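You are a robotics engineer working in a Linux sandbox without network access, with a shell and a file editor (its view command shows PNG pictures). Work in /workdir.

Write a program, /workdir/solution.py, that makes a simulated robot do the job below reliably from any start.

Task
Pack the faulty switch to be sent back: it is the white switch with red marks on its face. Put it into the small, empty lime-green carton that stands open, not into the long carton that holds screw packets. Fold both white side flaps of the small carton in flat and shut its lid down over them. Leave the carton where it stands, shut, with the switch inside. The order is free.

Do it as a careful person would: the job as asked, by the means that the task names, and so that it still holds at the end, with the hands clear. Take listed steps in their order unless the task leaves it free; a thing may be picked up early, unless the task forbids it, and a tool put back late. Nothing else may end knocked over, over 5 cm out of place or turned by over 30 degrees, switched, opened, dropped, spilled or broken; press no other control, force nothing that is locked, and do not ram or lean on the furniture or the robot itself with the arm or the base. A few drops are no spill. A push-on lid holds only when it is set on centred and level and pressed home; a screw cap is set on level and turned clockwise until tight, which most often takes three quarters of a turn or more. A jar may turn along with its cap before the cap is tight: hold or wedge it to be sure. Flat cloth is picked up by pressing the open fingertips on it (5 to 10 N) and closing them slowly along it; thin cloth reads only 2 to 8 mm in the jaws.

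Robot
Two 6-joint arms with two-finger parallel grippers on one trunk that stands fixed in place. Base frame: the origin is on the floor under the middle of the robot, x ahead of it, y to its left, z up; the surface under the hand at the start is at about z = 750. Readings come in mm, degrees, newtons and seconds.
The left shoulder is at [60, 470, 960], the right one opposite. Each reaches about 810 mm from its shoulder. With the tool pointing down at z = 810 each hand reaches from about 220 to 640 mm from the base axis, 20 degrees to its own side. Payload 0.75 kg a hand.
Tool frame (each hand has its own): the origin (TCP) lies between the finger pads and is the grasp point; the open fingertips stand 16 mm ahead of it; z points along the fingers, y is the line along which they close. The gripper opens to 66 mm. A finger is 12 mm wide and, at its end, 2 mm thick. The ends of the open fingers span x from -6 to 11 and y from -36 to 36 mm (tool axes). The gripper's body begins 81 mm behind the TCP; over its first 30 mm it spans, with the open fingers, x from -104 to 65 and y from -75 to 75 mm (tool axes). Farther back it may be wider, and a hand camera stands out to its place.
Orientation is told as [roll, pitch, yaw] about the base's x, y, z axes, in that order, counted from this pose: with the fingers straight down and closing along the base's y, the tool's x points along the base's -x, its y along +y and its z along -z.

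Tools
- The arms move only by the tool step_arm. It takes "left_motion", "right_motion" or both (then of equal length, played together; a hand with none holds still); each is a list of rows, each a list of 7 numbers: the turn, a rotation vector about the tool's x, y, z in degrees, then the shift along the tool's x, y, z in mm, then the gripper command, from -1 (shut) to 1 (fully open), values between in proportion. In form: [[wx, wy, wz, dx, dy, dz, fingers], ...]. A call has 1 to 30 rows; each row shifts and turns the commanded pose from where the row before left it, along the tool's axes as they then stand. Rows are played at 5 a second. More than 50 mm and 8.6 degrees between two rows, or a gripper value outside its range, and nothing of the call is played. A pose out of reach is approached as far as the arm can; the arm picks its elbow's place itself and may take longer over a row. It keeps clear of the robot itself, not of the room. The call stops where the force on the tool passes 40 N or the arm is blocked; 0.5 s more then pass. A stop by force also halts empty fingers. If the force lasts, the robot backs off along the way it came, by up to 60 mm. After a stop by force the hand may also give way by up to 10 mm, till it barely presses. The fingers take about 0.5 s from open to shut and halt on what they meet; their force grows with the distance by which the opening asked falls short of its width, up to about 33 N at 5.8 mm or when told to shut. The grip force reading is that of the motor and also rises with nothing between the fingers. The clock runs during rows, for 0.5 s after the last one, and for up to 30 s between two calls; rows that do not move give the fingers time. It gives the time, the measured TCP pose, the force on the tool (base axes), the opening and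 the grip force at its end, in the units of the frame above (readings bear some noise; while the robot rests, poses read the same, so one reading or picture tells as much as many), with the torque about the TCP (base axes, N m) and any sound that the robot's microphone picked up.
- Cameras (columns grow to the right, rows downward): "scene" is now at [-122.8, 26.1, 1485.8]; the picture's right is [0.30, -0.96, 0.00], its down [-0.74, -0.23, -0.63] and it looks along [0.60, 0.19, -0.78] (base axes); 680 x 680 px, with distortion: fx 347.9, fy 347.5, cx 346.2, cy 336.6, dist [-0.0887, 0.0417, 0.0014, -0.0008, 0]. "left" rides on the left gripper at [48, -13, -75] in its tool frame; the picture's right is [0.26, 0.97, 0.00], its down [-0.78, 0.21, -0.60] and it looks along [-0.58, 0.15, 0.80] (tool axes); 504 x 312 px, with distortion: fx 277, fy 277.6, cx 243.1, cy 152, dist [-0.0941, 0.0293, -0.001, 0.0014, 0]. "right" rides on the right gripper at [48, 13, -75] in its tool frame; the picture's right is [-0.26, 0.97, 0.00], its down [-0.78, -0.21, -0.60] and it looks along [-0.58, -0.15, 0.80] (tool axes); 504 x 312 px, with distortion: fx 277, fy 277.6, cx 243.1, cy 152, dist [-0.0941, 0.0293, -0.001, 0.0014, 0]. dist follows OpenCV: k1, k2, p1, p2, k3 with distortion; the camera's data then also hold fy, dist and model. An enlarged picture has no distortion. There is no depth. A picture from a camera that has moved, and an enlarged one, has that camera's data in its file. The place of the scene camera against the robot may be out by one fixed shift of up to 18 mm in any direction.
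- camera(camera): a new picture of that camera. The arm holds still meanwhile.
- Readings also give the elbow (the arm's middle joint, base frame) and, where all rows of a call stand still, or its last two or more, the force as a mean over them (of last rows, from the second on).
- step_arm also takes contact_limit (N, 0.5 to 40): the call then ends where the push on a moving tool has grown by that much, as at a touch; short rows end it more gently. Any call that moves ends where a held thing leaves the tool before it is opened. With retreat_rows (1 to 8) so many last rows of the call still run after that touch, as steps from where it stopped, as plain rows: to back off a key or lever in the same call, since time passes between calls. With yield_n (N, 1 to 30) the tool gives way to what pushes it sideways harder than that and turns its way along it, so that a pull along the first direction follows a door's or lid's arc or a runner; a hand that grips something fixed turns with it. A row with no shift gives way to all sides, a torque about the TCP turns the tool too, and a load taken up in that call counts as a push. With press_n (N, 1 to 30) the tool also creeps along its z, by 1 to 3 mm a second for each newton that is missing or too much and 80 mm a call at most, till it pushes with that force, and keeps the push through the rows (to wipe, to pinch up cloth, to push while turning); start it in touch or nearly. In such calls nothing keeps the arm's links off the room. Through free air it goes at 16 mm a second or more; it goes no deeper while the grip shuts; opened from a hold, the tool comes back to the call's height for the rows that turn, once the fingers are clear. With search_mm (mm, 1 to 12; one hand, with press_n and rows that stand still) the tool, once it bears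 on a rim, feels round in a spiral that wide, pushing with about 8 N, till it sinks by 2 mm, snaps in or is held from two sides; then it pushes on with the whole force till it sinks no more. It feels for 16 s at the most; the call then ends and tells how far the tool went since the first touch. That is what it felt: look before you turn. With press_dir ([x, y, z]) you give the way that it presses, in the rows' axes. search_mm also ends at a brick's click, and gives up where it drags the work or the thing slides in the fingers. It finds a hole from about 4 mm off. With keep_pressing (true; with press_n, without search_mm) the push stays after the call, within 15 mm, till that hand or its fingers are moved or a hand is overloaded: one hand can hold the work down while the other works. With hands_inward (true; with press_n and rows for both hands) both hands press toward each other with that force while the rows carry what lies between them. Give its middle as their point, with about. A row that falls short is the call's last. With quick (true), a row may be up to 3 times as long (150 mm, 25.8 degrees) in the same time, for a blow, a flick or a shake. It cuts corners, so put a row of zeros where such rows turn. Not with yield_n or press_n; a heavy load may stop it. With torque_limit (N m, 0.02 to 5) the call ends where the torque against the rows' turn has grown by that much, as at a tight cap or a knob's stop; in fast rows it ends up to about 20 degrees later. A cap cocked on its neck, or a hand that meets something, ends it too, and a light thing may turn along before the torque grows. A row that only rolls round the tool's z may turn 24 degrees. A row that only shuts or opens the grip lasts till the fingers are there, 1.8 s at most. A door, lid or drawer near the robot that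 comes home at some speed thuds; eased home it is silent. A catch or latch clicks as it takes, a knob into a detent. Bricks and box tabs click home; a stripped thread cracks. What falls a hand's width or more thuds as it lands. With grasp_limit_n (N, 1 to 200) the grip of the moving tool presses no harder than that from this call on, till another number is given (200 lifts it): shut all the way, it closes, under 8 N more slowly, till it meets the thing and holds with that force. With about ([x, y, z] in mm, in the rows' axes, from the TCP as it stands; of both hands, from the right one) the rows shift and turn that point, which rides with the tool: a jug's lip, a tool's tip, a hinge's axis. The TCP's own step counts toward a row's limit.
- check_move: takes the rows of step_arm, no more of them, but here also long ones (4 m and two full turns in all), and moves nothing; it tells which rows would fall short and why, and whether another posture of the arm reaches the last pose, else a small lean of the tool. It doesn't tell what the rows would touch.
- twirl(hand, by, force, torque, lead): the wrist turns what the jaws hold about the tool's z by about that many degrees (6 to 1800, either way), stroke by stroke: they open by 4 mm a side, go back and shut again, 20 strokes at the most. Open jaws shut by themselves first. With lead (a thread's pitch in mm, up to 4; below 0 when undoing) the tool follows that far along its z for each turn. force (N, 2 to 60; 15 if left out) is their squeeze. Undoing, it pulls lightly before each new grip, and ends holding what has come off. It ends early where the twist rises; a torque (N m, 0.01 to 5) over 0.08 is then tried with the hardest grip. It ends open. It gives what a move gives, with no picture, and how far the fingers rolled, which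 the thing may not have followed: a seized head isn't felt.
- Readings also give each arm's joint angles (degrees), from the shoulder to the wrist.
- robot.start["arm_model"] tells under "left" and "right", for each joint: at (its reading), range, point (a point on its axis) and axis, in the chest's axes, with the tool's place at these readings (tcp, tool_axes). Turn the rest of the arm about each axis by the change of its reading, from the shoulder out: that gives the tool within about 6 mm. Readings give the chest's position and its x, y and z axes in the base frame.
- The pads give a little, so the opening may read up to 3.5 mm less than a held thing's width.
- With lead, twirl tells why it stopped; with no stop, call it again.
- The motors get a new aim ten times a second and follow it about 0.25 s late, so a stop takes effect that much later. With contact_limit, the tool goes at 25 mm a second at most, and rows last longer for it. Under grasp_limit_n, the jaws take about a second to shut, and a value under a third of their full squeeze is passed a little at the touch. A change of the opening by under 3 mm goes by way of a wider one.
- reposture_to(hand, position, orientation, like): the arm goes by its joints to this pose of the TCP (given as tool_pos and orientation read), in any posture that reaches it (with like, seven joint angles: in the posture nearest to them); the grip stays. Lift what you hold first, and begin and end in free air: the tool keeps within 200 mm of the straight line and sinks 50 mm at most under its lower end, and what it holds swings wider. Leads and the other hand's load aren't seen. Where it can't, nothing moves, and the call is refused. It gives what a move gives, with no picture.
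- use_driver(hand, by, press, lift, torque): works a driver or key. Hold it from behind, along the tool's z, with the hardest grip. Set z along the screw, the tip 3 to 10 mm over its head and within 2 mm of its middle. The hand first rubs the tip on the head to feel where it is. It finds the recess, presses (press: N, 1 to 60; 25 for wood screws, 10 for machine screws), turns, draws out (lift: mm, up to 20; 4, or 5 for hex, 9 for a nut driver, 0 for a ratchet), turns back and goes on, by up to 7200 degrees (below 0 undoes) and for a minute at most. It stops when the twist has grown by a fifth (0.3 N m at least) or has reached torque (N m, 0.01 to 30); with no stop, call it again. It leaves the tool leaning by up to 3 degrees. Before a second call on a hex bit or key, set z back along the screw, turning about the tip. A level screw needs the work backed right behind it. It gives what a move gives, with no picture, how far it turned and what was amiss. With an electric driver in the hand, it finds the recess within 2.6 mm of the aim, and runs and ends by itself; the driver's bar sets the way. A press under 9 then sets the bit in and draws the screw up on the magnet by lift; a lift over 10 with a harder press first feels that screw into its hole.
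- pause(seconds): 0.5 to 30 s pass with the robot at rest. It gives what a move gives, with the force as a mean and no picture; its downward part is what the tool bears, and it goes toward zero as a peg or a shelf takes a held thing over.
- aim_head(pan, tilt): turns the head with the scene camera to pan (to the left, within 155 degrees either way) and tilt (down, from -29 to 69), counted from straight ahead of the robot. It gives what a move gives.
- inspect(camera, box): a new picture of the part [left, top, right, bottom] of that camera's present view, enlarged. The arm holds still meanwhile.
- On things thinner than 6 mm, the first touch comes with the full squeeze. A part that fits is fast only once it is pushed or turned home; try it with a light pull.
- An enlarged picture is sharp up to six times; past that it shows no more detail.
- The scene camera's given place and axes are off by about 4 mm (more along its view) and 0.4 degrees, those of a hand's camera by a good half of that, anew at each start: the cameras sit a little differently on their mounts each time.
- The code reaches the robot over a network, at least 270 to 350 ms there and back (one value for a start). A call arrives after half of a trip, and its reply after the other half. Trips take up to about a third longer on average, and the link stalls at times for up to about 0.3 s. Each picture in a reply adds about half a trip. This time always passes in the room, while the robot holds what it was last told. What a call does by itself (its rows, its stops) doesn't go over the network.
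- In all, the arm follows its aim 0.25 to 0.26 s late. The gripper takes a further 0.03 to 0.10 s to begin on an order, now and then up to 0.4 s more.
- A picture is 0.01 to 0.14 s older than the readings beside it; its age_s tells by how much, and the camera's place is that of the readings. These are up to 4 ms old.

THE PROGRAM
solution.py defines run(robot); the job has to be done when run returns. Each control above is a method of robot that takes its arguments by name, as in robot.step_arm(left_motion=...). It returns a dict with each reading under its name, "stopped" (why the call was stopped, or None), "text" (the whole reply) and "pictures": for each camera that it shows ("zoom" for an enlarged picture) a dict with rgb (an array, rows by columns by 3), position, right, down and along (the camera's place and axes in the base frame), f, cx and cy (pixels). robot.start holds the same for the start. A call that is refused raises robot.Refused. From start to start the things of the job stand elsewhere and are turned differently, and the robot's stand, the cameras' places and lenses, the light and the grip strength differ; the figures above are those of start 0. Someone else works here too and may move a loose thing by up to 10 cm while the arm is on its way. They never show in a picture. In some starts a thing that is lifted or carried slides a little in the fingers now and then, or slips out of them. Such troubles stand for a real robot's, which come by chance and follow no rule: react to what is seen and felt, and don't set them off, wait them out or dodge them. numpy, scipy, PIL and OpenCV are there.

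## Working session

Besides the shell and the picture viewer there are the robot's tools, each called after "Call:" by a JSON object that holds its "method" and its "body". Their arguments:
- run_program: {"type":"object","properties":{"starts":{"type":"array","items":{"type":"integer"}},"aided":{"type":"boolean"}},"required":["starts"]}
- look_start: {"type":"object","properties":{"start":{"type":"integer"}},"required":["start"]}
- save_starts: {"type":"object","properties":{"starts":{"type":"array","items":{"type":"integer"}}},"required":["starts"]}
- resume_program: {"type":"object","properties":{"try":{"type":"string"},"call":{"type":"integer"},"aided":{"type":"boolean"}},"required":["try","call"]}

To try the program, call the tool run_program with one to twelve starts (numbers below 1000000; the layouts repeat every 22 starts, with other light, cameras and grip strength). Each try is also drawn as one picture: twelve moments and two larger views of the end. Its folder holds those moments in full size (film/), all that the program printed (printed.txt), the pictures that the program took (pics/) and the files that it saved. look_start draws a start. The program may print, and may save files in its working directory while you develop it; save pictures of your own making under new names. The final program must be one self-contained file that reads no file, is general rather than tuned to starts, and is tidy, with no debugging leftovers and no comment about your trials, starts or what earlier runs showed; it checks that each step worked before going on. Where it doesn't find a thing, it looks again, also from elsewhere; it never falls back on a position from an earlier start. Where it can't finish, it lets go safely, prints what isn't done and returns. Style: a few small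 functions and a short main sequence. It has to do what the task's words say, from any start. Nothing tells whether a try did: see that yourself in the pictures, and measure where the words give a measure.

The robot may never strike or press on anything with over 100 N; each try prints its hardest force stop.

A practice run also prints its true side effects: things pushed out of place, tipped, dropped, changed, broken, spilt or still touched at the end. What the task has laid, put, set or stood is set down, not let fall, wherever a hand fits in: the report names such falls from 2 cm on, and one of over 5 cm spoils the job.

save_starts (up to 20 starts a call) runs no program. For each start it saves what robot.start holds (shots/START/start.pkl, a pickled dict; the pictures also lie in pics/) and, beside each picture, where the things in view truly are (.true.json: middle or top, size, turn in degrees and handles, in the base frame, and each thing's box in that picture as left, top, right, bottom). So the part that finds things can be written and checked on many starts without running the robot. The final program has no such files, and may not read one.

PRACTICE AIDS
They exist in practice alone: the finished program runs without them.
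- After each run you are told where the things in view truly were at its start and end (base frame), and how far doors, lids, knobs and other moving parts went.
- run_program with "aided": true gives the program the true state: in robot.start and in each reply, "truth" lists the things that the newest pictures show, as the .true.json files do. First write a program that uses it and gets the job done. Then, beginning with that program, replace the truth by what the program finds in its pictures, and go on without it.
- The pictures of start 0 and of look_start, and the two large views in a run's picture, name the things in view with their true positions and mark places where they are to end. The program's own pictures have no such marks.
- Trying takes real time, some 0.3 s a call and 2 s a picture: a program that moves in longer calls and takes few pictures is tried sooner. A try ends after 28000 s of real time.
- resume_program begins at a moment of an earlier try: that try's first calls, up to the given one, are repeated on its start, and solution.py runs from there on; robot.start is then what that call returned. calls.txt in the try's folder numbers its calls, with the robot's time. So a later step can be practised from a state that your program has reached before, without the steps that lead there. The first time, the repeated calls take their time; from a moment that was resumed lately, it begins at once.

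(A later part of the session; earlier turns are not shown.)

```bash
cd /workdir; cat build.sh; wc -l src/*.py; cat src/a_base.py src/b_see.py
```

```text
#!/bin/bash
cd /workdir; cat src/[a-e]_*.py src/z_debug.py $@ > solution.py; python3 -m py_compile solution.py
  128 src/a_base.py
  314 src/b_see.py
  260 src/c_arm.py
  163 src/d_plan.py
  182 src/e_job.py
   41 src/z_debug.py
 1088 total
"""Put the red-marked switch into the small lime carton, fold its flaps in and shut its lid.

Lengths are in mm and angles in degrees. The carton's own frame stands on the table under its
middle, with x along its length and y towards the hinge of the lid. A hand pose is
[x, y, z, lean_x, lean_y, yaw]: the fingertips' place, how far they point away from straight
down, and the hand's turn about the vertical.
"""
from contextlib import suppress
from dataclasses import dataclass, replace
from functools import cache, cached_property
from itertools import product

import cv2
import numpy as np
from scipy.ndimage import map_coordinates
from scipy.optimize import least_squares
from scipy.spatial.transform import Rotation

TABLE = 750.0
UP = np.array([0.0, 0.0, 1.0])
WORK_X, WORK_Y = (170, 600), (-620, 620)


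class Trouble(Exception):
    """A step that could not be done."""


def rotation(vector):
    return Rotation.from_rotvec(vector, degrees=True).as_matrix()


def turn_between(axes, other):
    """Rotation vector, in base axes, that takes axes to other."""
    return Rotation.from_matrix(other @ axes.T).as_rotvec(degrees=True)


def heading(angle):
    return np.array([np.cos(np.radians(angle)), np.sin(np.radians(angle)), 0.0])


def bearing(vector):
    return np.degrees(np.arctan2(vector[1], vector[0]))


def wrap(angle, period=360):
    return (angle + period / 2) % period - period / 2


# ---------------------------------------------------------------- the carton's shape

OTHER, WHITE, GREEN = range(3)
OUTER_COLOURS = [WHITE] + [GREEN, OTHER, GREEN] * 2 + [WHITE, WHITE, GREEN, GREEN]
FLAP_PANELS = (7, 8)
LID = 2


@dataclass(frozen=True)
class Hinge:
    """A folding panel: the side it stands on, its crease's place and its length."""
    name: str
    side: np.ndarray
    offset: float
    height: float
    length: float

    def point(self, angle, radius, clear=0.0):
        """A point of the panel at this opening angle, or one that far clear of its outer face."""
        cos, sin = heading(angle)[:2]
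        return (self.side * (self.offset - radius * cos + clear * sin)
                + UP * (self.height + radius * sin + clear * cos))


HINGES = [Hinge("the first side flap", heading(180), 99.6, 63.5, 69.7),
          Hinge("the second side flap", heading(0), 99.6, 63.5, 69.7),
          Hinge("the lid", heading(90), 62.0, 65.3, 126.5)]


@dataclass(frozen=True)
class Carton:
    origin: np.ndarray
    axes: np.ndarray
    angles: tuple = (130.0, 130.0, 130.0)

    def world(self, points):
        return np.asarray(points) @ self.axes.T + self.origin

    def local(self, points):
        return (np.asarray(points) - self.origin) @ self.axes

    def contains(self, point):
        return (abs(self.local(point)[:2]) < (97, 60)).all()

    def is_flat(self, part):
        return self.angles[part] < 8

    def opened(self, part, angle):
        return replace(self, angles=tuple(angle if i == part else a for i, a in enumerate(self.angles)))

    def turned(self, angle):
        return replace(self, axes=rotation(angle * UP) @ self.axes)

    def apart(self, other):
        """How far the walls of the two stand from each other at most."""
        return np.linalg.norm((self.panels() - other.panels())[0], axis=1).max()

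    def panels(self):
        """Corners of floor, wall prints, flaps, lid and tuck lip, anticlockwise as seen from outside."""
        x, y = heading(0), heading(90)
        foot, rim = (np.array([(side * along, side * -62, height) for side in (1, -1) for along in (-100, split, 100)])
                     for split, height in ((18, 0), (25, 64.3)))
        quads = [foot[[5, 3, 2, 0]] + UP] + [[foot[i], foot[i - 5], rim[i - 5], rim[i]] for i in range(6)]
        for flap, angle in zip(HINGES[:LID], self.angles):
            root, edge = flap.point(angle, 0), flap.point(angle, flap.length)
            quads.append([root - 59 * y, root + 61 * y, edge + 58 * y, edge - 26.7 * y])
        for half, near, far in ((100.3, (0, 1.2), (126, 1.2)), (94.5, (123, 0), (123, -21.4))):
            a, b = (HINGES[LID].point(self.angles[LID], *p) for p in (near, far))
            quads.append([a + half * x, a - half * x, b - half * x, b + half * x])
        return self.world(quads)

    def surface(self):
        """Points spread over everything but the floor."""
        points = []
        for a, b, c, d in self.panels()[1:]:
            counts = [int(np.linalg.norm(side) / 13) + 2 for side in (b - a, d - a)]
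            points += list(np.linspace(np.linspace(a, b, counts[0]), np.linspace(d, c, counts[0]), counts[1]))
        return np.vstack(points)


# ---------------------------------------------------------------- seeing

class View:
    """An undistorted picture and its camera."""

    def __init__(self, picture):
        self.lens = np.array([[picture["f"], 0, picture["cx"]],
                              [0, picture.get("fy", picture["f"]), picture["cy"]], [0, 0, 1]])
        rgb = cv2.undistort(np.asarray(picture["rgb"]), self.lens, np.array(picture.get("dist", [0.0] * 5)))
        self.rgb = cv2.GaussianBlur(rgb.astype(np.float32), (0, 0), 0.7)
        self.position = np.array(picture["position"], float)
        self.axes = np.array([picture["right"], picture["down"], picture["along"]], float).T
        self.hidden = np.zeros(rgb.shape[:2], np.uint8)
        self.pale = self.rgb.min(2)
        self.lime = self.rgb[..., 1] - self.rgb[..., [0, 2]].max(2)

    def project(self, points):
        seen = (points - self.position) @ self.axes @ self.lens.T
        return seen[..., :2] / np.maximum(seen[..., 2:], 1.0)

    def rays(self, pixels):
        return np.c_[pixels, np.ones(len(pixels))] @ np.linalg.inv(self.lens).T @ self.axes.T

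    def shows(self, pixels):
        return sample(1 - self.hidden, pixels, order=0, mode="constant") > 0

    @cached_property
    def colours(self):
        """How much each pixel looks like white card and like lime print, from 0 to 1."""
        top = self.rgb.max(2) + 8
        bright = np.clip((self.pale / np.percentile(self.pale, 99) - 0.3) / 0.25, 0, 1)
        plain = np.clip((self.pale / top - 0.62) / 0.12, 0, 1)
        return np.dstack([bright * plain, np.clip((self.lime / top - 0.1) / 0.12, 0, 1)])

    def from_above(self, low, high, height, scale=1.0):
        """The level plane at this height as a map, its columns along x and its rows along y."""
        x, y = np.meshgrid(np.arange(low[0], high[0], 1 / scale), np.arange(low[1], high[1], 1 / scale))
        pixels = self.project(np.dstack([x, y, np.full_like(x, height)])).astype(np.float32)
        return cv2.remap(self.rgb, pixels[..., 0], pixels[..., 1], cv2.INTER_LINEAR)


def sample(image, pixels, order=1, mode="nearest"):
    return map_coordinates(image, [pixels[..., 1], pixels[..., 0]], order=order, mode=mode)


def trace(view, panels, pixels):
    """Colour and depth of the carton's nearest panel at these pixels."""
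    rays = view.rays(pixels)
    corners = panels - view.position
    rims = np.cross(corners, np.roll(corners, -1, 1))
    colour, depth = np.full(len(rays), OTHER), np.full(len(rays), np.inf)
    for corner, rim, outer in zip(corners[:, 0], rims, OUTER_COLOURS):
        normal = rim.sum(0)
        facing = normal @ corner
        distance = facing / (rays @ normal + 1e-9)
        hit = (rays @ rim.T * facing > 0).all(1) & (distance < depth)
        colour[hit], depth[hit] = outer if facing < 0 else WHITE, distance[hit]
    return colour, depth


def match_carton(view, guesses, span, cell):
    """Slide each guess's outline over the picture by up to span pixels; the best come first."""
    colours = view.colours - np.float32([0.35, 0])
    colours[view.hidden > 0] = 0
    small = cv2.resize(colours, None, fx=1 / cell, fy=1 / cell, interpolation=cv2.INTER_AREA)
    slide, margin = int(span / cell), 80
    small = np.pad(small, ((margin, margin), (margin, margin), (0, 0)))
    found = []
    for guess in guesses:
        panels = guess.panels()
        cells = view.project(panels).reshape(-1, 2) / cell
        left, top = np.maximum(cells.min(0) - 3, slide - margin).astype(int)
        right, bottom = np.minimum(cells.max(0) + 4, np.array(small.shape[1::-1]) - margin - slide).astype(int)
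        if right <= left or bottom <= top:
            continue
        grid = np.dstack(np.meshgrid(np.arange(left, right), np.arange(top, bottom)))
        colour = trace(view, panels, (grid.reshape(-1, 2) + 0.5) * cell - 0.5)[0].reshape(grid.shape[:2])
        white, green = colour == WHITE, colour == GREEN
        around = cv2.dilate(white.astype(np.uint8), np.ones((5, 5))) > 0
        pattern = np.dstack([white * 1.0 - (around & ~white), green * 1.5 - white])
        window = small[top + margin - slide:bottom + margin + slide, left + margin - slide:right + margin + slide]
        scores = cv2.matchTemplate(window, pattern.astype(np.float32), cv2.TM_CCORR)
        _, score, _, best = cv2.minMaxLoc(scores / np.sqrt((pattern ** 2).sum()))
        middle = guess.origin + 65 * UP
        ray = view.rays([view.project(middle) + (np.array(best) - slide) * cell])[0]
        origin = view.position + ray * (middle[2] - view.position[2]) / ray[2] - 65 * UP
        found.append((score, replace(guess, origin=origin)))
    return [carton for _, carton in sorted(found, key=lambda item: -item[0])]


def edge_on(view, panel):
    normal, sight = np.cross(panel[1] - panel[0], panel[3] - panel[0]), panel[0] - view.position
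    return abs(normal @ sight) < 0.12 * np.linalg.norm(normal) * np.linalg.norm(sight)


def edge_points(panels, spots):
    panel, corner, share = spots
    return panels[panel, corner] * (1 - share[:, None]) + panels[panel, (corner + 1) % 4] * share[:, None]


def find_edges(view, carton, reach):
    """Spots on the carton's visible outlines, their normals, and the edges found along these.

    Also tells which edges are strong, and which have to show because the colour changes there.
    """
    panels = carton.panels()
    telling = [i for i in range(1, len(panels)) if not (i in FLAP_PANELS and edge_on(view, panels[i]))]
    spots = [g.ravel() for g in np.meshgrid(telling, np.arange(4), np.linspace(0.06, 0.94, 12))]
    points = edge_points(panels, spots)
    pixels = view.project(points)
    along = view.project(edge_points(panels, spots[:2] + [spots[2] + 0.05])) - pixels
    length = np.linalg.norm(along, axis=1) + 1e-9
    normal = along[:, ::-1] * [-1, 1] / length[:, None]
    (before, near), (after, far) = (trace(view, panels, pixels + step * normal) for step in (-2, 2))
    in_front = trace(view, panels, pixels)[1] > (points - view.position) @ view.axes[:, 2] - 1
    white = (before == WHITE) | (after == WHITE)
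    gap = np.maximum(near, far) > np.minimum(near, far) + 15
    wide = np.equal([trace(view, panels, pixels + step * normal)[0] for step in (-5, 5)], [before, after]).all(0)
    keep = (((before != after) | (white & gap)) & in_front & wide & view.shows(pixels)
            & (length > 0.3 * np.median(length)))
    colour = np.where(white, WHITE, GREEN)
    rising = (1 * (after == colour) - (before == colour))[keep, None]
    pixels, normal = pixels[keep], normal[keep]
    steps = np.arange(-reach - 1, reach + 1.1, 0.5)
    line = pixels[:, None] + steps[:, None] * normal[:, None]
    profile = np.where(white[keep, None], sample(view.pale, line), sample(view.lime, line))
    rise = (profile[:, 4:] - profile[:, :-4]) * view.shows(line[:, 2:-2])
    contrast = np.where(rising, rising * rise, abs(rise))
    best = (contrast * np.exp(-0.5 * (steps[2:-2] / reach) ** 2)).argmax(1)
    rows = np.arange(len(best))
    return [s[keep] for s in spots], normal, line[rows, best + 2], contrast[rows, best] > 8, rising[:, 0] != 0


def miscoloured(view, carton):
    """How many spots of a grid over the carton show lime where it is white, or white where it is lime."""
    panels = carton.panels()
    corners = view.project(panels).reshape(-1, 2)
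    pixels = np.dstack(np.meshgrid(*np.linspace(corners.min(0), corners.max(0), 30).T)).reshape(-1, 2)
    colour = trace(view, panels, pixels)[0] * view.shows(pixels)
    white, green = (sample(view.colours[..., layer], pixels) for layer in range(2))
    return green[colour == WHITE].sum() + white[colour == GREEN].sum()


def fit_carton(view, guess, reaches, slack):
    """Fit the carton's outlines to the picture; gives the support for the fit, and the carton.

    slack tells how far height, tilt and hinge angles may differ from the guess. Support is the
    count of outline spots seen in place, less a price for each one missing and for wrong colours.
    """
    height, tilt, *angles = slack
    spread = np.array([300, 300, height, tilt, tilt, 100, *angles])

    def varied(change):
        return Carton(guess.origin + change[:3], rotation(change[3:6]) @ guess.axes,
                      tuple(guess.angles + change[6:]))

    def misfit(change):
        return ((view.project(edge_points(varied(change).panels(), spots)) - found) * normal).sum(1) * strong

    def cost(change):
        miss = misfit(change)
        return np.r_[miss / (1 + (miss / (0.7 + reach / 5)) ** 2) ** 0.4, change / spread]

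    change = np.zeros(9)
    for reach in reaches:
        spots, normal, found, strong, due = find_edges(view, varied(change), reach)
        if strong.sum() < 20:
            return -np.inf, guess
        change = least_squares(cost, change, max_nfev=8).x
    in_place = np.where(strong & (abs(misfit(change)) < 1.3), 1, -0.5 - due).sum()
    return in_place - miscoloured(view, varied(change)), varied(change)


def best_fit(view, guesses, reaches, slack):
    """The best supported fit, or None; panels stand as in the first guess unless that is clearly wrong."""
    fits = []
    for guess in guesses:
        turned = np.not_equal(guess.angles, guesses[0].angles)
        support, carton = fit_carton(view, guess, reaches, (*slack, *(0.15 + 5 * turned)))
        fits.append((support - 15 * turned.any(), carton))
    support, carton = max(fits, key=lambda fit: fit[0], default=(0, None))
    note("fit", view, support, carton, [f[0] for f in fits])
    return carton if support > 40 else None


def locate_carton(view, shapes, slack):
    """The carton close to where these guesses have it, in a picture that shows it large."""
    guesses = list(shapes)
    for shape in shapes:
        guesses += match_carton(view, [shape.turned(yaw) for yaw in range(-12, 13, 4)], 60, 4)[:2]
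    return best_fit(view, guesses, (14, 9, 5, 3), slack)


SWITCH_HEIGHT = 17.0
MARK = 22.6 + 7.5j
MARKS = np.array([MARK, MARK.conjugate(), -MARK, -MARK.conjugate()])
FACE = np.array([complex(x, y) for x, y in product(np.linspace(-27, 27, 28), np.linspace(-11, 11, 12))])


@dataclass(frozen=True)
class Switch:
    """The middle of its underside and the direction of its length."""
    foot: np.ndarray
    yaw: float


def at(image, places):
    """Values of a map at places written as complex numbers."""
    return sample(image, np.stack([places.real, places.imag], -1))


def find_marked_plate(view, low, high, sized=False):
    """The white plate with a red cross in each corner, if it lies face up between these corners.

    With sized, its height comes from how large it looks instead of from the table's.
    """
    rgb = view.from_above(low, high, TABLE + SWITCH_HEIGHT) / np.percentile(view.pale, 99.8)
    rgb = cv2.GaussianBlur(rgb, (0, 0), 1.8)
    red, pale = rgb[..., 0] - rgb[..., 1:].max(2), rgb.min(2)
    peaks = (red == cv2.dilate(red, np.ones((9, 9)))) & (red - cv2.blur(red, (15, 15)) > 0.02) & (pale > 0.2)
    spots = np.argwhere(peaks) @ [1j, 1]
    first, second = np.nonzero(np.triu(abs(abs(spots[:, None] - spots) / abs(2 * MARK) - 1) < 0.13))
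    if not len(first):
        return None
    middles = np.tile((spots[first] + spots[second]) / 2, 2)
    turns = np.concatenate([(spots[first] - spots[second]) / (2 * mark) for mark in MARKS[:2]])
    faces = middles[:, None] + turns[:, None] * FACE
    pattern = np.exp(-0.5 * (abs(FACE[:, None] - MARKS) / 3) ** 2).sum(1)
    likeness = standardised(at(red, faces)) @ standardised(pattern)
    likeness[np.percentile(at(pale, faces), 25, axis=1) < 0.3] = 0
    best = likeness.argmax()
    if likeness[best] < 0.78:
        return None
    marks = middles[best] + turns[best] * MARKS
    patch = np.array([complex(*p) for p in product(range(-5, 6), repeat=2) if np.hypot(*p) < 5.5])
    for _ in range(3):
        redness = at(red, marks[:, None] + patch)
        weight = np.maximum(redness - np.median(redness, 1)[:, None], 1e-9)
        marks = marks + weight @ patch / weight.sum(1)
    turn = np.vdot(MARKS, marks) / np.vdot(MARKS, MARKS)
    top = np.array([low[0] + marks.mean().real, low[1] + marks.mean().imag, TABLE + SWITCH_HEIGHT])
    top = view.position + (top - view.position) / abs(turn) if sized else top
    return Switch(top - SWITCH_HEIGHT * UP, np.degrees(np.angle(turn)))


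def standardised(values):
    values = values - values.mean(-1, keepdims=True)
    return values / (np.linalg.norm(values, axis=-1, keepdims=True) + 1e-9)


class Head:
    """The scene camera and its latest sight of the carton, which also tells the camera's height."""

    def __init__(self, robot):
        self.robot = robot
        self.error = np.zeros(3)
        self.carton = None
        self.wide = None

    def corrected(self, picture):
        view = View(picture)
        view.position -= self.error
        return view

    def look(self, pan):
        self.robot.aim_head(pan=pan, tilt=55)
        self.wide = self.corrected(self.robot.camera(camera="scene")["pictures"]["scene"])
        return self.wide

    def zoom(self, point, half):
        size = np.array(self.wide.hidden.shape[::-1])
        middle = np.clip(self.wide.project(point), half, size - half)
        box = [int(v) for v in (*(middle - half), *(middle + half))]
        return self.corrected(self.robot.inspect(camera="scene", box=box)["pictures"]["zoom"])

    def search_carton(self, shapes, pan):
        """Look for a carton of one of these shapes all over the work area."""
        view, matches = self.look(pan), []
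        for shape in shapes:
            guesses = [Carton(np.array([x, y, TABLE]), rotation(yaw * UP), shape.angles)
                       for x, y, yaw in product((280, 420), range(-420, 421, 120), range(0, 360, 10))]
            matches += match_carton(view, guesses, 36, 3)[:12]
        return best_fit(view, matches, (6, 4, 2), (12, 0.3))

    def find_carton(self, part=None):
        """Find the carton where it last stood, or else anywhere; part is a panel that may have turned."""
        first = self.carton is None
        shapes = [Carton(np.zeros(3), np.eye(3)) if first else self.carton]
        if part is not None:
            shapes += [self.carton.opened(part, angle) for angle in (0, 25, 60, 100, 160)]
        for pan in (None, 0, 20, -20):
            near = self.carton if pan is None else self.search_carton(shapes, pan)
            if near:
                view = self.zoom(near.origin + 80 * UP, 90)
                guesses = [replace(near, angles=shape.angles) for shape in shapes]
                seen = locate_carton(view, guesses, (15 if first else 0.3, 0.1))
                if seen:
                    error = (seen.origin[2] - TABLE) * UP
                    self.error += error * first
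                    angles = tuple(0 if seen.is_flat(i) else angle for i, angle in enumerate(seen.angles))
                    self.carton = Carton(seen.origin - error, rotation(bearing(seen.axes[:, 0]) * UP), angles)
                    return self.carton
        raise Trouble("the small carton was not found")

    def find_switch(self):
        """Go over the work area in enlarged pictures, beginning beside the carton."""
        for y in sorted(range(-450, 451, 300), key=lambda y: abs(y + 150 - self.carton.origin[1])):
            view = self.zoom(np.array([370, y, TABLE]), 100)
            switch = find_marked_plate(view, (WORK_X[0], y - 200), (WORK_X[1], y + 200))
            if switch:
                return switch
        return None
```

```bash
cd /workdir; cat src/c_arm.py src/d_plan.py
```

```text
# ---------------------------------------------------------------- moving

DOWN = np.diag([-1.0, 1.0, -1.0])
TIP_AHEAD_OF_TCP, TIP_AHEAD_OF_WRIST = 16.0, 216.0
FULL_OPENING = 66.0
WRIST_REACH, LINK_LENGTH, FOREARM_RADIUS = 592.0, 303.0, 38.0
SAFE_Z = TABLE + 220
JOINT_LAG = np.array([[-0.3, 0.2], [-1.8, 0.7], [0, 0], [-0.8, 0.4], [-0.2, 0.2], [-0.2, 0.3], [-0.3, 0.3]])


def hand_axes(pose):
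    return rotation([pose[4], -pose[3], 0]) @ rotation(pose[5] * UP) @ DOWN


def moved(pose, shift):
    return pose + np.r_[shift, 0, 0, 0]


def drawn_back(pose, rise):
    """The pose after backing off along the fingers until their tips are that much higher."""
    fingers = hand_axes(pose)[:, 2]
    return moved(pose, fingers * rise / fingers[2])


class Arm:
    """One arm, commanded in the frame of the pictures and with its joints' friction made up for."""

    def __init__(self, robot, side):
        self.robot, self.side = robot, side
        self.model = robot.start["arm_model"][side]
        self.chest = np.array(robot.start["chest position"])
        self.shoulder = self.chest + self.model["point"][1]
        self.reading = robot.start
        self.order = self.read()
        self.opening = self.gap
        self.lag = JOINT_LAG.copy()
        self.grasp, self.misses = None, 0
        self.shift, self.twist, self.sighted = np.zeros(3), np.eye(3), False

    @property
    def gap(self):
        return self.reading[self.side + "_finger_gap"]

    @property
    def upthrust(self):
        return self.reading[self.side + "_ft_force"][2]

    @property
    def joints(self):
        return np.array(self.reading[self.side + "_joint angles"])

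    @property
    def holds(self):
        return self.opening == 0 and 10 < self.gap < 33

    def azimuth(self, point):
        return bearing(point[:3] - self.shoulder)

    def distance(self, point):
        return np.linalg.norm((point[:3] - self.shoulder)[:2])

    def read(self):
        """TCP and tool axes as the motors tell them."""
        turn = Rotation.from_euler("xyz", self.reading[self.side + "_orientation"], degrees=True)
        return np.array(self.reading[self.side + "_tool_pos"], float), turn.as_matrix() @ DOWN

    def twist_at(self, point):
        swing = rotation(self.azimuth(point) * UP)
        return swing @ self.twist @ swing.T

    def as_read(self, pose):
        """What the motors tell when the hand truly has this pose."""
        axes = self.twist_at(pose).T @ hand_axes(pose)
        return pose[:3] - self.shift - TIP_AHEAD_OF_TCP * axes[:, 2], axes

    def pose(self):
        tcp, axes = self.read()
        tip = tcp + TIP_AHEAD_OF_TCP * axes[:, 2] + self.shift
        axes = self.twist_at(tip) @ axes
        lean = np.degrees(np.arccos(min(-axes[2, 2], 1))) * heading(bearing(axes[:, 2]))
        yaw = bearing(-rotation([-lean[1], lean[0], 0]) @ axes[:, 0])
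        return np.r_[tip, lean[:2], self.yaw_near(tip, yaw)]

    def yaw_near(self, point, yaw):
        return self.azimuth(point) + wrap(yaw - self.azimuth(point))

    def wrist(self, pose):
        tcp, axes = self.as_read(pose)
        return tcp - (TIP_AHEAD_OF_WRIST - TIP_AHEAD_OF_TCP) * axes[:, 2]

    def reaches(self, pose):
        return 190 < np.linalg.norm(self.wrist(pose) - self.shoulder) < WRIST_REACH

    def forearm(self, pose):
        """Points along the forearm, whose elbow stands up, for a pose in reach."""
        span = self.wrist(pose) - self.shoulder
        upward = UP - span * span[2] / (span @ span)
        elbow = span / 2 + upward * np.sqrt((LINK_LENGTH ** 2 - span @ span / 4) / (upward @ upward))
        return self.shoulder + self.shift + np.linspace(span, elbow, 8)

    def stretched(self, pose, offset=(0, 0, 0)):
        """The pose shifted along the tool's axes, leaning as much more out or in as the arm needs."""
        def leant(lean):
            turned = pose + np.r_[0, 0, 0, lean * heading(self.azimuth(pose))[:2], 0]
            return moved(turned, hand_axes(turned) @ offset)

        return next(filter(self.reaches, map(leant, sorted(range(-30, 60), key=abs))), leant(0))

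    def hovering(self, pose, back):
        """The pose drawn back, and a little aside so that the hand camera sees where the tips will be."""
        return self.stretched(pose, (0.25 * (back - 15), 0, -back))

    def jacobian(self, joints):
        """Shift and turn of the tool for a degree of each joint."""
        turn, origin, lines = np.eye(3), self.chest, []
        for axis, point, change in zip(self.model["axis"], self.model["point"], joints - self.model["at"]):
            lines.append((turn @ axis, turn @ point + origin))
            turn = turn @ rotation(np.multiply(axis, change))
            origin = lines[-1][1] - turn @ point
        tcp = turn @ self.model["tcp"] + origin
        return np.array([np.r_[np.radians(np.cross(axis, tcp - point)), axis] for axis, point in lines]).T

    def joint_change(self, joints, start, end):
        return np.linalg.pinv(self.jacobian(joints)) @ np.r_[end[0] - start[0], turn_between(start[1], end[1])]

    def send(self, rows):
        try:
            self.reading = self.robot.step_arm(**{self.side + "_motion": rows})
        except self.robot.Refused as refusal:
            raise Trouble(f"a move of the {self.side} arm was refused: {refusal}") from refusal
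        if self.reading["stopped"]:
            note("play", self, None)
            self.order = self.read()
            raise Trouble(f"the {self.side} arm was {self.reading['stopped']}")

    def led(self, joints, aim, lead):
        """The aim with each joint that much farther on."""
        extra = self.jacobian(joints) @ lead
        return aim[0] + extra[:3], rotation(extra[3:]) @ aim[1]

    def play(self, poses, touching=False):
        """Go through these poses, each joint led by what it lags in the way that it goes."""
        joints, last = self.joints, self.read()
        lead, rows = self.joint_change(joints, last, self.order), []
        for pose in poses:
            aim = self.as_read(self.stretched(pose))
            change = np.clip(self.joint_change(joints, last, aim), -15, 15)
            joints, last = joints + change, aim
            lead = np.clip(lead + 6 * change, *self.lag.T)
            rows += self.rows_to(*self.led(joints, aim, lead))
        for first in range(0, len(rows), 30):
            self.send(rows[first:first + 30])
            note("play", self, poses[-1])
        held_back = self.miss(poses[-1]) > (40 if touching else 20)
        if held_back or "out of reach" in self.reading["text"]:
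            note("short", self.reading["text"][-400:])
            self.order = self.led(self.joints, self.read(), lead)
        elif not touching:
            behind = self.joint_change(self.joints, self.read(), self.order)
            self.lag += 0.6 * (self.lag == lead[:, None]) * (behind - lead)[:, None]
            self.lag = np.sort(np.clip(self.lag, JOINT_LAG - 1, JOINT_LAG + 1))
        if held_back:
            raise Trouble(f"the {self.side} arm was held back")

    def rows_to(self, tcp, axes):
        start, facing = self.order
        turn = facing.T @ turn_between(facing, axes)
        count = int(max(np.linalg.norm(tcp - start) / 48, np.linalg.norm(turn) / 8.4)) + 1
        self.order = tcp, axes
        fingers = np.clip(2 * self.opening / FULL_OPENING - 1, -1, 1)
        return [np.r_[turn / count, (facing @ rotation(turn * i / count)).T @ (tcp - start) / count, fingers].tolist()
                for i in range(count)]

    def miss(self, pose):
        return np.linalg.norm(self.pose()[:3] - pose[:3])

    def move(self, *waypoints, step=30.0, rows=24, within=None, touching=False):
        """Go through the waypoints, a call every so many rows, and settle within that many mm."""
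        path = [self.pose()]
        for pose in waypoints:
            change = pose - path[-1]
            count = int(max(np.linalg.norm(change[:3]) / step, np.linalg.norm(change[3:]) / 7)) + 1
            path += list(np.linspace(path[-1], pose, count + 1)[1:])
        for first in range(1, len(path), rows):
            self.play(path[first:first + rows], touching)
        for _ in range(3):
            if within and self.miss(path[-1]) > within:
                self.play([path[-1]] * 2)

    def press(self, pose):
        """Step down to the pose and beyond till the hand bears on something, then ease off; tells if it did."""
        firm = max(self.upthrust, 8) + 12
        for height in np.arange(7.5, -18, -2.5):
            before = self.pose()[2]
            self.play([moved(pose, height * UP)], touching=True)
            stalled = height < -4 and self.pose()[2] > max(pose[2] + height + 4.5, before - 1)
            if stalled or self.upthrust > firm:
                self.play([moved(self.pose(), 2 * UP)], touching=True)
                return True
        return False

    def rise(self):
        """Back off along the fingers to a height from which the hand clears everything."""
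        pose = self.pose()
        if pose[2] < SAFE_Z - 20:
            self.move(drawn_back(pose, SAFE_Z - pose[2]), step=20)

    def travel(self, pose, within=None):
        """Go to a pose over everything, coming down along the fingers."""
        self.rise()
        self.move(drawn_back(pose, max(SAFE_Z - pose[2], 0)), pose, within=within)

    def park(self):
        pose = np.r_[self.shoulder[:2] + [290, 0], SAFE_Z + 90, 0, 0, 0]
        if self.miss(pose) > 25:
            self.travel(pose)

    def grip(self, opening):
        self.opening = opening
        self.send(self.rows_to(*self.order) * 4)
        note("grip", self, None)

    def look(self):
        """The hand camera's view, with what the fingers cover marked as hidden."""
        view = View(self.robot.camera(camera=self.side)["pictures"][self.side])
        pose = self.pose()
        twist = self.twist_at(pose)
        view.position = pose[:3] + twist @ (view.position + self.shift - pose[:3])
        view.axes = twist @ view.axes
        outline = [(x, self.gap / 2 + y, z) for xs, ys, z in (((-5, 11), (-2, 4), 2), ((-29, 29), (0, 28), -62))
                   for x, y in product(xs, ys)]
        for side in (-1, 1):
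            pixels = view.project(pose[:3] + np.multiply(outline, [1, side, 1]) @ hand_axes(pose).T)
            cv2.fillConvexPoly(view.hidden, cv2.convexHull(pixels.astype(np.int32)), 1)
        return view

    def sight(self, carton):
        """Learn from the hand camera's view of the carton how far off the motors' readings are."""
        self.opening = FULL_OPENING
        for back, height, aside in ((150, 260, 0), (190, 300, 12), (190, 300, -12)):
            out = np.clip(self.distance(carton.origin) - back, 200, 510) * heading(self.azimuth(carton.origin) + aside)
            tip = np.r_[self.shoulder[:2] + out[:2], TABLE + height]
            self.travel(np.r_[tip, 0, 0, bearing(carton.origin - tip)])
            guesses = [replace(carton, origin=carton.origin + shift) for shift in product((-12, 12), repeat=3)]
            seen = locate_carton(self.look(), [carton] + guesses, (15, 2))
            if seen:
                break
        else:
            raise Trouble(f"the {self.side} hand's camera does not see the carton")
        tip = self.pose()[:3]
        shift, turn = carton.world(seen.local(tip)) - tip, turn_between(seen.axes, carton.axes)
        note("sight", self.side, self.shift, shift, turn)
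        gain, limit = (0.5, 18) if self.sighted else (1, 50)
        self.sighted = max(np.linalg.norm(shift), 3.5 * np.linalg.norm(turn)) < limit
        if not self.sighted:
            raise Trouble("the carton has been moved")
        self.shift = self.shift + gain * shift
        self.twist = rotation(gain * turn @ rotation(self.azimuth(tip) * UP)) @ self.twist


# ---------------------------------------------------------------- choosing poses

GRASP_OPENING, RELEASE_OPENING = 46.0, 38.0
RELAY_COST = 50.0
FLANK, TAPER = 11.0, 0.18


@dataclass(frozen=True)
class Route:
    """The poses in which an arm takes the switch and lets it go."""
    cost: float = np.inf
    arm: Arm = None
    grasp: np.ndarray = None
    release: np.ndarray = None


@cache
def swept_boxes(opening):
    """Corners of boxes round the way that hand and switch come down, in tool axes from the tips."""
    half = opening / 2
    parts = [(-11, 11, half + 11, 0), (-20, 17, half + 19, -26), (-28, 28, half + 27, -46),
             (-25, 25, 76, -91), (20, 66, 26, -86), (-113, -20, 24, -114), (-37, 37, 33, -114)]
    parts += [(rear + 20, front + 20, width, end - 55) for rear, front, width, end in parts] + [(-36, 36, 14, 5)]
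    boxes = np.array([[(rear, -width, -500), (front, width, end)] for rear, front, width, end in parts])
    return boxes[:, 0], boxes[:, 1]


def clearance(arm, pose, opening, surface):
    """How near hand and forearm come to the carton's surface on their way down to this pose."""
    points = ((surface - pose[:3]) @ hand_axes(pose))[:, None]
    hand = np.linalg.norm(points - np.clip(points, *swept_boxes(opening)), axis=2).min()
    forearm = np.linalg.norm(surface[:, None] - arm.forearm(pose), axis=2).min() - FOREARM_RADIUS
    return min(hand, forearm)


def workable(arm, options, opening, carton):
    """Those (cost, pose) options that are in reach and keep off the carton, the close ones at a price."""
    surface, kept = carton.surface(), []
    for cost, pose in options:
        roll = abs(pose[5] - arm.azimuth(pose))
        if roll < 155 and arm.reaches(pose) and (room := clearance(arm, pose, opening, surface)) > 8:
            kept.append((cost + 0.04 * roll + 2 * max(0, 26 - room), pose))
    return kept


def grasps(arm, switch, carton):
    """Ways to put the fingers either side of the switch: leaning along or across it, or off its middle."""
    options = []
    for flip, along, across, offset in product((0, 180), range(-35, 36, 5), range(-12, 13, 4), (-12, 0, 12)):
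        yaw = arm.yaw_near(switch.foot, switch.yaw + flip)
        lean = along * heading(yaw) + across * heading(yaw + 90)
        pose = np.r_[switch.foot + offset * heading(yaw) + (SWITCH_HEIGHT - 3) * UP, lean[:2], yaw]
        cost = 0.6 * abs(along) + 2 * abs(across) + abs(offset) + 30 * arm.misses
        options.append((cost, drawn_back(pose, 7 - SWITCH_HEIGHT)))
    return workable(arm, options, GRASP_OPENING, carton)


def releases(arm, places, carton):
    """Ways to bring the fingertips down on these (cost, foot, yaw) places."""
    options = []
    for cost, foot, yaw in places:
        leans = [size * heading(arm.azimuth(foot) + way) for size in (10, 20, 30) for way in range(0, 360, 45)]
        options += [(cost + 0.2 * np.linalg.norm(lean), np.r_[foot + 3 * UP, lean[:2], arm.yaw_near(foot, yaw + flip)])
                    for lean in leans + [np.zeros(3)] for flip in (0, 180)]
    return workable(arm, options, RELEASE_OPENING, carton)


def lean_in_hand(pose):
    return pose[3:5] @ heading(pose[5])[:2], pose[3:5] @ heading(pose[5] + 90)[:2]


def cheapest(arm, taking, leaving):
    """The best pair of grasp and release; the switch should come down nearly level."""
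    best = Route()
    if leaving:
        along, across = np.array([lean_in_hand(pose) for _, pose in leaving]).T
        costs = np.array([cost for cost, _ in leaving]) + np.where(abs(across) < 21, 0.6 * abs(across), np.inf)
        for cost, grasp in taking:
            pitch = abs(along - lean_in_hand(grasp)[0])
            totals = cost + costs + np.where(pitch < 25, 0.8 * pitch, np.inf)
            i = totals.argmin()
            if totals[i] < best.cost:
                best = Route(totals[i], arm, grasp, moved(leaving[i][1], (0.4 * pitch[i] + 0.2 * abs(across[i])) * UP))
    return best


def places_in(carton):
    return [(0.05 * abs(x), carton.world([x, y, 2]), bearing(carton.axes[:, 0]) + yaw)
            for x, y, yaw in product(range(-50, 51, 25), (-20, 0, 15), range(0, 180, 18))]


def bare_spots(arms, view, carton):
    """Bare spots of the table that both arms reach, no nearer to its edge than the carton is."""
    spots, surface = [], carton.surface()
    nearest_x = carton.panels()[0, :, 0].min() + 35
    for x, y in product(np.arange(nearest_x, 460, 25), range(-175, 176, 25)):
        foot = np.array([x, y, TABLE])
        patch = view.from_above(foot - 45, foot + 45, TABLE, 0.25).reshape(-1, 3)
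        far = max(arm.distance(foot) for arm in arms)
        room = np.linalg.norm((surface - foot)[:, :2], axis=1).min()
        if far < 650 and room > 60 and np.ptp(patch, axis=0).max() < 60:
            spots.append((max(0, far - 560) + max(0, 130 - room), foot))
    return [foot for _, foot in sorted(spots, key=lambda spot: spot[0])[:8]]


def choose_route(arms, switch, carton, view):
    """The best way into the carton: with one hand, or else by a spot where the other takes over."""
    taking = {arm: grasps(arm, switch, carton) for arm in arms}
    leaving = {arm: releases(arm, places_in(carton), carton) for arm in arms}
    routes = [cheapest(arm, taking[arm], leaving[arm]) for arm in arms]
    for first, second in (arms, arms[::-1]):
        if min(route.cost for route in routes) > RELAY_COST and taking[first] and leaving[second]:
            places = []
            for foot, yaw in product(bare_spots(arms, view, carton), range(0, 180, 30)):
                onward = cheapest(second, grasps(second, Switch(foot, yaw), carton), leaving[second])
                places += [(RELAY_COST + onward.cost, foot, yaw)] if onward.arm else []
            routes.append(cheapest(first, taking[first], releases(first, places, carton)))
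    note("routes", *[(round(r.cost, 1), r.arm.side, r.grasp.round(), r.release.round()) for r in routes if r.arm])
    return min(routes, key=lambda route: route.cost)


def fold_path(arm, carton, part, slant):
    """Poses of the shut fingers, slanting that much along the hinge, that sweep a panel flat.

    They slide so that friction keeps the light carton in place: their flank up the panel's edge
    while it leans out, then their tips down its face.
    """
    hinge = HINGES[part]
    outward = carton.axes @ hinge.side
    yaw = arm.yaw_near(carton.origin, bearing(outward))
    flat_side_leads = abs(yaw - arm.azimuth(carton.origin)) < 125
    yaw = yaw if flat_side_leads else arm.yaw_near(carton.origin, yaw + 180)
    lean = (slant * np.cross(UP, outward) - (12 if flat_side_leads else 20) * outward)[:2]
    middle, start = np.array([0, 0 if part == LID else 5, 0]), max(carton.angles[part], 112)

    def depth_at(angle):
        return 16 + hinge.length * np.interp(angle, (60, 96, (96 + start) / 2, start), (0.12, 0, 0.07, 0.2))

    def flank_on_edge(angle, depth, gap=0):
        point = hinge.point(angle, hinge.length) + (FLANK + TAPER * depth + gap) * hinge.side
        return arm.stretched(np.r_[carton.world(middle + point), lean, yaw], (0, 0, depth))

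    def tips_on_face(angle):
        point = hinge.point(angle, hinge.length - depth_at(angle), angle / 9)
        return arm.stretched(np.r_[carton.world(middle + point), lean * angle / 90, yaw])

    return ([flank_on_edge(start, depth_at(start) + 0.1 * hinge.length, 12)]
            + [flank_on_edge(angle, depth_at(angle)) for angle in np.linspace(start, 96, 5)]
            + [tips_on_face(angle) for angle in range(80, -1, -10)])


def choose_fold(arms, carton, part):
    """The arm and path with which the fingers lean best under the panel, and least otherwise."""
    outward, ways = carton.axes @ HINGES[part].side, []
    for arm, slant in product(arms, range(-20, 21, 10) if part == LID else [0]):
        path = fold_path(arm, carton, part, slant)
        if all(map(arm.reaches, path)):
            cost = max(path[1][3:5] @ outward[:2], -12) + 0.2 * abs(slant) + np.linalg.norm(path[-1][3:5])
            ways.append((cost + 0.02 * arm.distance(carton.origin), arm, path))
    if not ways:
        raise Trouble(f"{HINGES[part].name} is out of reach")
    return min(ways, key=lambda way: way[0])[1:]
```

```bash
cd /workdir; cat src/e_job.py src/z_debug.py
```

```text
# ---------------------------------------------------------------- the job

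def spot_switch(arm, near, radius, sized=False):
    switch = find_marked_plate(arm.look(), near - radius, near + radius, sized)
    note("spot", switch)
    return switch


def survey(arm, point):
    """Look down at a point of the table from high up with the hand camera."""
    arm.opening = FULL_OPENING
    outward = heading(arm.azimuth(point))
    tip = np.r_[point[:2], SAFE_Z] - max(70, arm.distance(point) - 560) * outward
    arm.travel(np.r_[tip, 0, 0, bearing(outward)])
    return spot_switch(arm, point, 220)


def take_turn(arms, arm):
    """Get the other arm out of this one's way."""
    for other in arms:
        if other is not arm:
            other.park()
    return arm


def nearest(arms, *points):
    return take_turn(arms, min(arms, key=lambda arm: max(arm.distance(point) for point in points)))


def find_switch(head, arms):
    """Look with the scene camera, then with the hand cameras where the carton hides the table."""
    switch, middle = head.find_switch(), head.carton.origin
    for point in [middle + 190 * heading(angle) for angle in (-45, 0, -90, 45, 90)] + [middle]:
        switch = switch or survey(nearest(arms, point), point)
    if not switch:
        raise Trouble("the switch with the red marks was not found")
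    return switch


def line_up(arm, switch, grasp):
    """Hover closer and closer over the switch; gives the grasp as the hand camera corrects it."""
    arm.travel(arm.hovering(grasp, 85), within=4)
    for look in range(4):
        seen = spot_switch(arm, switch.foot, 130, sized=True)
        change = seen and np.r_[seen.foot - switch.foot, 0, 0, wrap(seen.yaw - switch.yaw, 180)]
        if not seen or np.linalg.norm(change) > 30:
            raise Trouble("the switch is no longer where it was")
        switch, grasp = seen, grasp + change
        if look and np.linalg.norm(change) < 4:
            break
        arm.move(arm.hovering(grasp, 45), step=20, within=3)
    return grasp


def pick_up(arm, switch, grasp):
    """Grip the switch as low as the table allows."""
    arm.misses += 1
    arm.opening = GRASP_OPENING
    arm.grasp = line_up(arm, switch, grasp)
    arm.move(drawn_back(arm.grasp, 15), step=10, within=3)
    arm.press(arm.grasp)
    with suppress(Trouble):
        arm.grip(0)
    if not arm.holds:
        arm.grip(GRASP_OPENING)
        raise Trouble("the fingers missed the switch")
    arm.misses = 0


def set_down(arm, pose):
    """Lower the held switch until it stands, let go and see where it is."""
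    arm.travel(drawn_back(pose, 90), within=3)
    arm.move(drawn_back(pose, 15), step=12, within=5)
    if not arm.press(pose):
        raise Trouble("the switch met nothing to stand on")
    arm.grip(RELEASE_OPENING)
    arm.move(drawn_back(pose, 15), arm.hovering(pose, 95), step=12)
    arm.grip(FULL_OPENING)
    return spot_switch(arm, pose[:3], 110)


def carry(head, arm, release):
    """Take the held switch to its place, minding whether the carton still stands as it did."""
    for _ in range(3):
        carton = head.carton
        try:
            arm.travel(drawn_back(release, SAFE_Z - release[2]))
            with suppress(Trouble):
                head.find_carton()
            if head.carton.apart(carton) < 10:
                return set_down(arm, release)
        except Trouble:
            if not arm.holds:
                raise
        release = cheapest(arm, [(0, arm.grasp)], releases(arm, places_in(head.carton), head.carton)).release
        if release is None:
            break
    raise Trouble("the switch could not be carried to the carton")


def pack_switch(head, arms):
    if any(arm.holds for arm in arms):
        raise Trouble("the switch could not be put back on the table")
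    carton = head.find_carton()
    for arm in arms:
        if not arm.sighted:
            arm.sight(carton)
            arm.park()
    switch = None
    for _ in range(4):
        switch = switch or find_switch(head, arms)
        if head.carton.contains(switch.foot):
            return
        route = choose_route(arms, switch, head.carton, head.wide)
        if route.arm:
            arm = take_turn(arms, route.arm)
            pick_up(arm, switch, route.grasp)
            switch = carry(head, arm, route.release)
            arm.park()
            head.find_carton()
        else:
            flap_in_the_way = int(head.carton.local(switch.foot)[0] > 0)
            fold(head, arms, flap_in_the_way)
    raise Trouble("the switch is still not in the carton")


def fold(head, arms, part):
    """Sweep a flap or the lid flat with the fingertips, and see that it stays so."""
    carton, hinge = head.find_carton(part), HINGES[part]
    if carton.is_flat(part):
        return
    arm = take_turn(arms, choose_fold(arms, carton, part)[0])
    arm.sight(carton)
    *path, flat = choose_fold([arm], carton, part)[1]
    arm.opening = 0
    arm.travel(drawn_back(path[0], 65), within=3)
    arm.move(path[0], step=12)
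    arm.move(*path[1:], step=8, rows=5)
    arm.move(moved(flat, 10 * UP), step=6, touching=True)
    if not arm.press(flat):
        raise Trouble(f"the fingers missed {hinge.name}")
    head.carton = carton.opened(part, 0)
    arm.park()
    if not head.find_carton(part).is_flat(part):
        raise Trouble(f"{hinge.name} does not lie flat")


def clear_hands(arms):
    """Put the switch back if a hand still holds it, and park both hands."""
    for arm, _ in product(arms, range(2)):
        with suppress(Trouble):
            if arm.holds:
                set_down(arm, arm.grasp)
            arm.park()


def persist(step, tries, head, arms, *details):
    """Do a step, beginning it afresh when it goes wrong; tells whether it got done."""
    for _ in range(tries):
        try:
            step(head, arms, *details)
            return True
        except Trouble as trouble:
            print(f"Setback: {trouble}")
            note("trouble", trouble)
        finally:
            clear_hands(arms)
    return False


def run(robot):
    arms = [Arm(robot, side) for side in ("right", "left")]
    clear_hands(arms)
    head = Head(robot)
    if not persist(pack_switch, 6, head, arms):
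        print("Not done: the switch is not in the carton, and the carton is not shut.")
        return
    for part, hinge in enumerate(HINGES):
        if not persist(fold, 3, head, arms, part):
            print(f"Not done: {hinge.name} is not folded flat, and the carton is not shut.")
            return
    print("Done: the switch is in the carton, with the flaps folded in and the lid shut.")


np.set_printoptions(precision=1, suppress=True, linewidth=250)
_LOG = open("log.txt", "w")
_N = [0]


def _truth(r):
    if "truth" not in r:
        return ""
    g = {x["name"]: x for x in r["truth"]}
    c, s = g.get("small lime carton", {}), g.get("red-crossed returned switch", {})
    return (f'T {c.get("centre")} {c.get("yaw")} {c.get("tilt")} '
            f'{[g.get("small lime carton " + n, {}).get("now") for n in ("left flap", "right flap", "lid")]}'
            f' sw {s.get("centre")} {s.get("yaw")} {s.get("tilt")}').replace(".0", "").replace(",", "")


def note(kind, *a):
    import inspect
    if kind in ("play", "grip"):
        arm, pose = a
        r = arm.reading
        names = [f.function for f in inspect.stack()[2:7] if f.function not in ("move", "run", "_run", "<module>", "main")]
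        out = [arm.side[0], r["time"], "<".join(names[:2]), arm.pose().round().astype(int), "err", (arm.pose() - pose)[:3] if pose is not None else "",
               "Fz", r[arm.side + "_ft_force"][2], "gap", arm.gap, r["stopped"] or "", r.get("heard", ""), _truth(r)]
    elif kind == "fit":
        view, support, seen, all_ = a
        out = [support, np.round(all_), None]
        if seen is not None:
            im = np.ascontiguousarray(view.rgb.astype(np.uint8))
            im[view.hidden > 0, 2] = 90
            for q in view.project(seen.panels()):
                cv2.polylines(im, [np.round(q).astype(np.int32)], True, (255, 0, 0), 1)
            _N[0] += 1
            cv2.imwrite(f"fit{_N[0]:02d}.png", im[..., ::-1])
            out = [_N[0], support, seen.origin, round(bearing(seen.axes[:, 0]), 1), np.array(seen.angles), np.round(all_)]
    elif kind == "spot":
        out = [a[0].foot, round(a[0].yaw, 1)] if a[0] else [None]
    else:
        out = a
    print(kind, *out, file=_LOG, flush=True)
```

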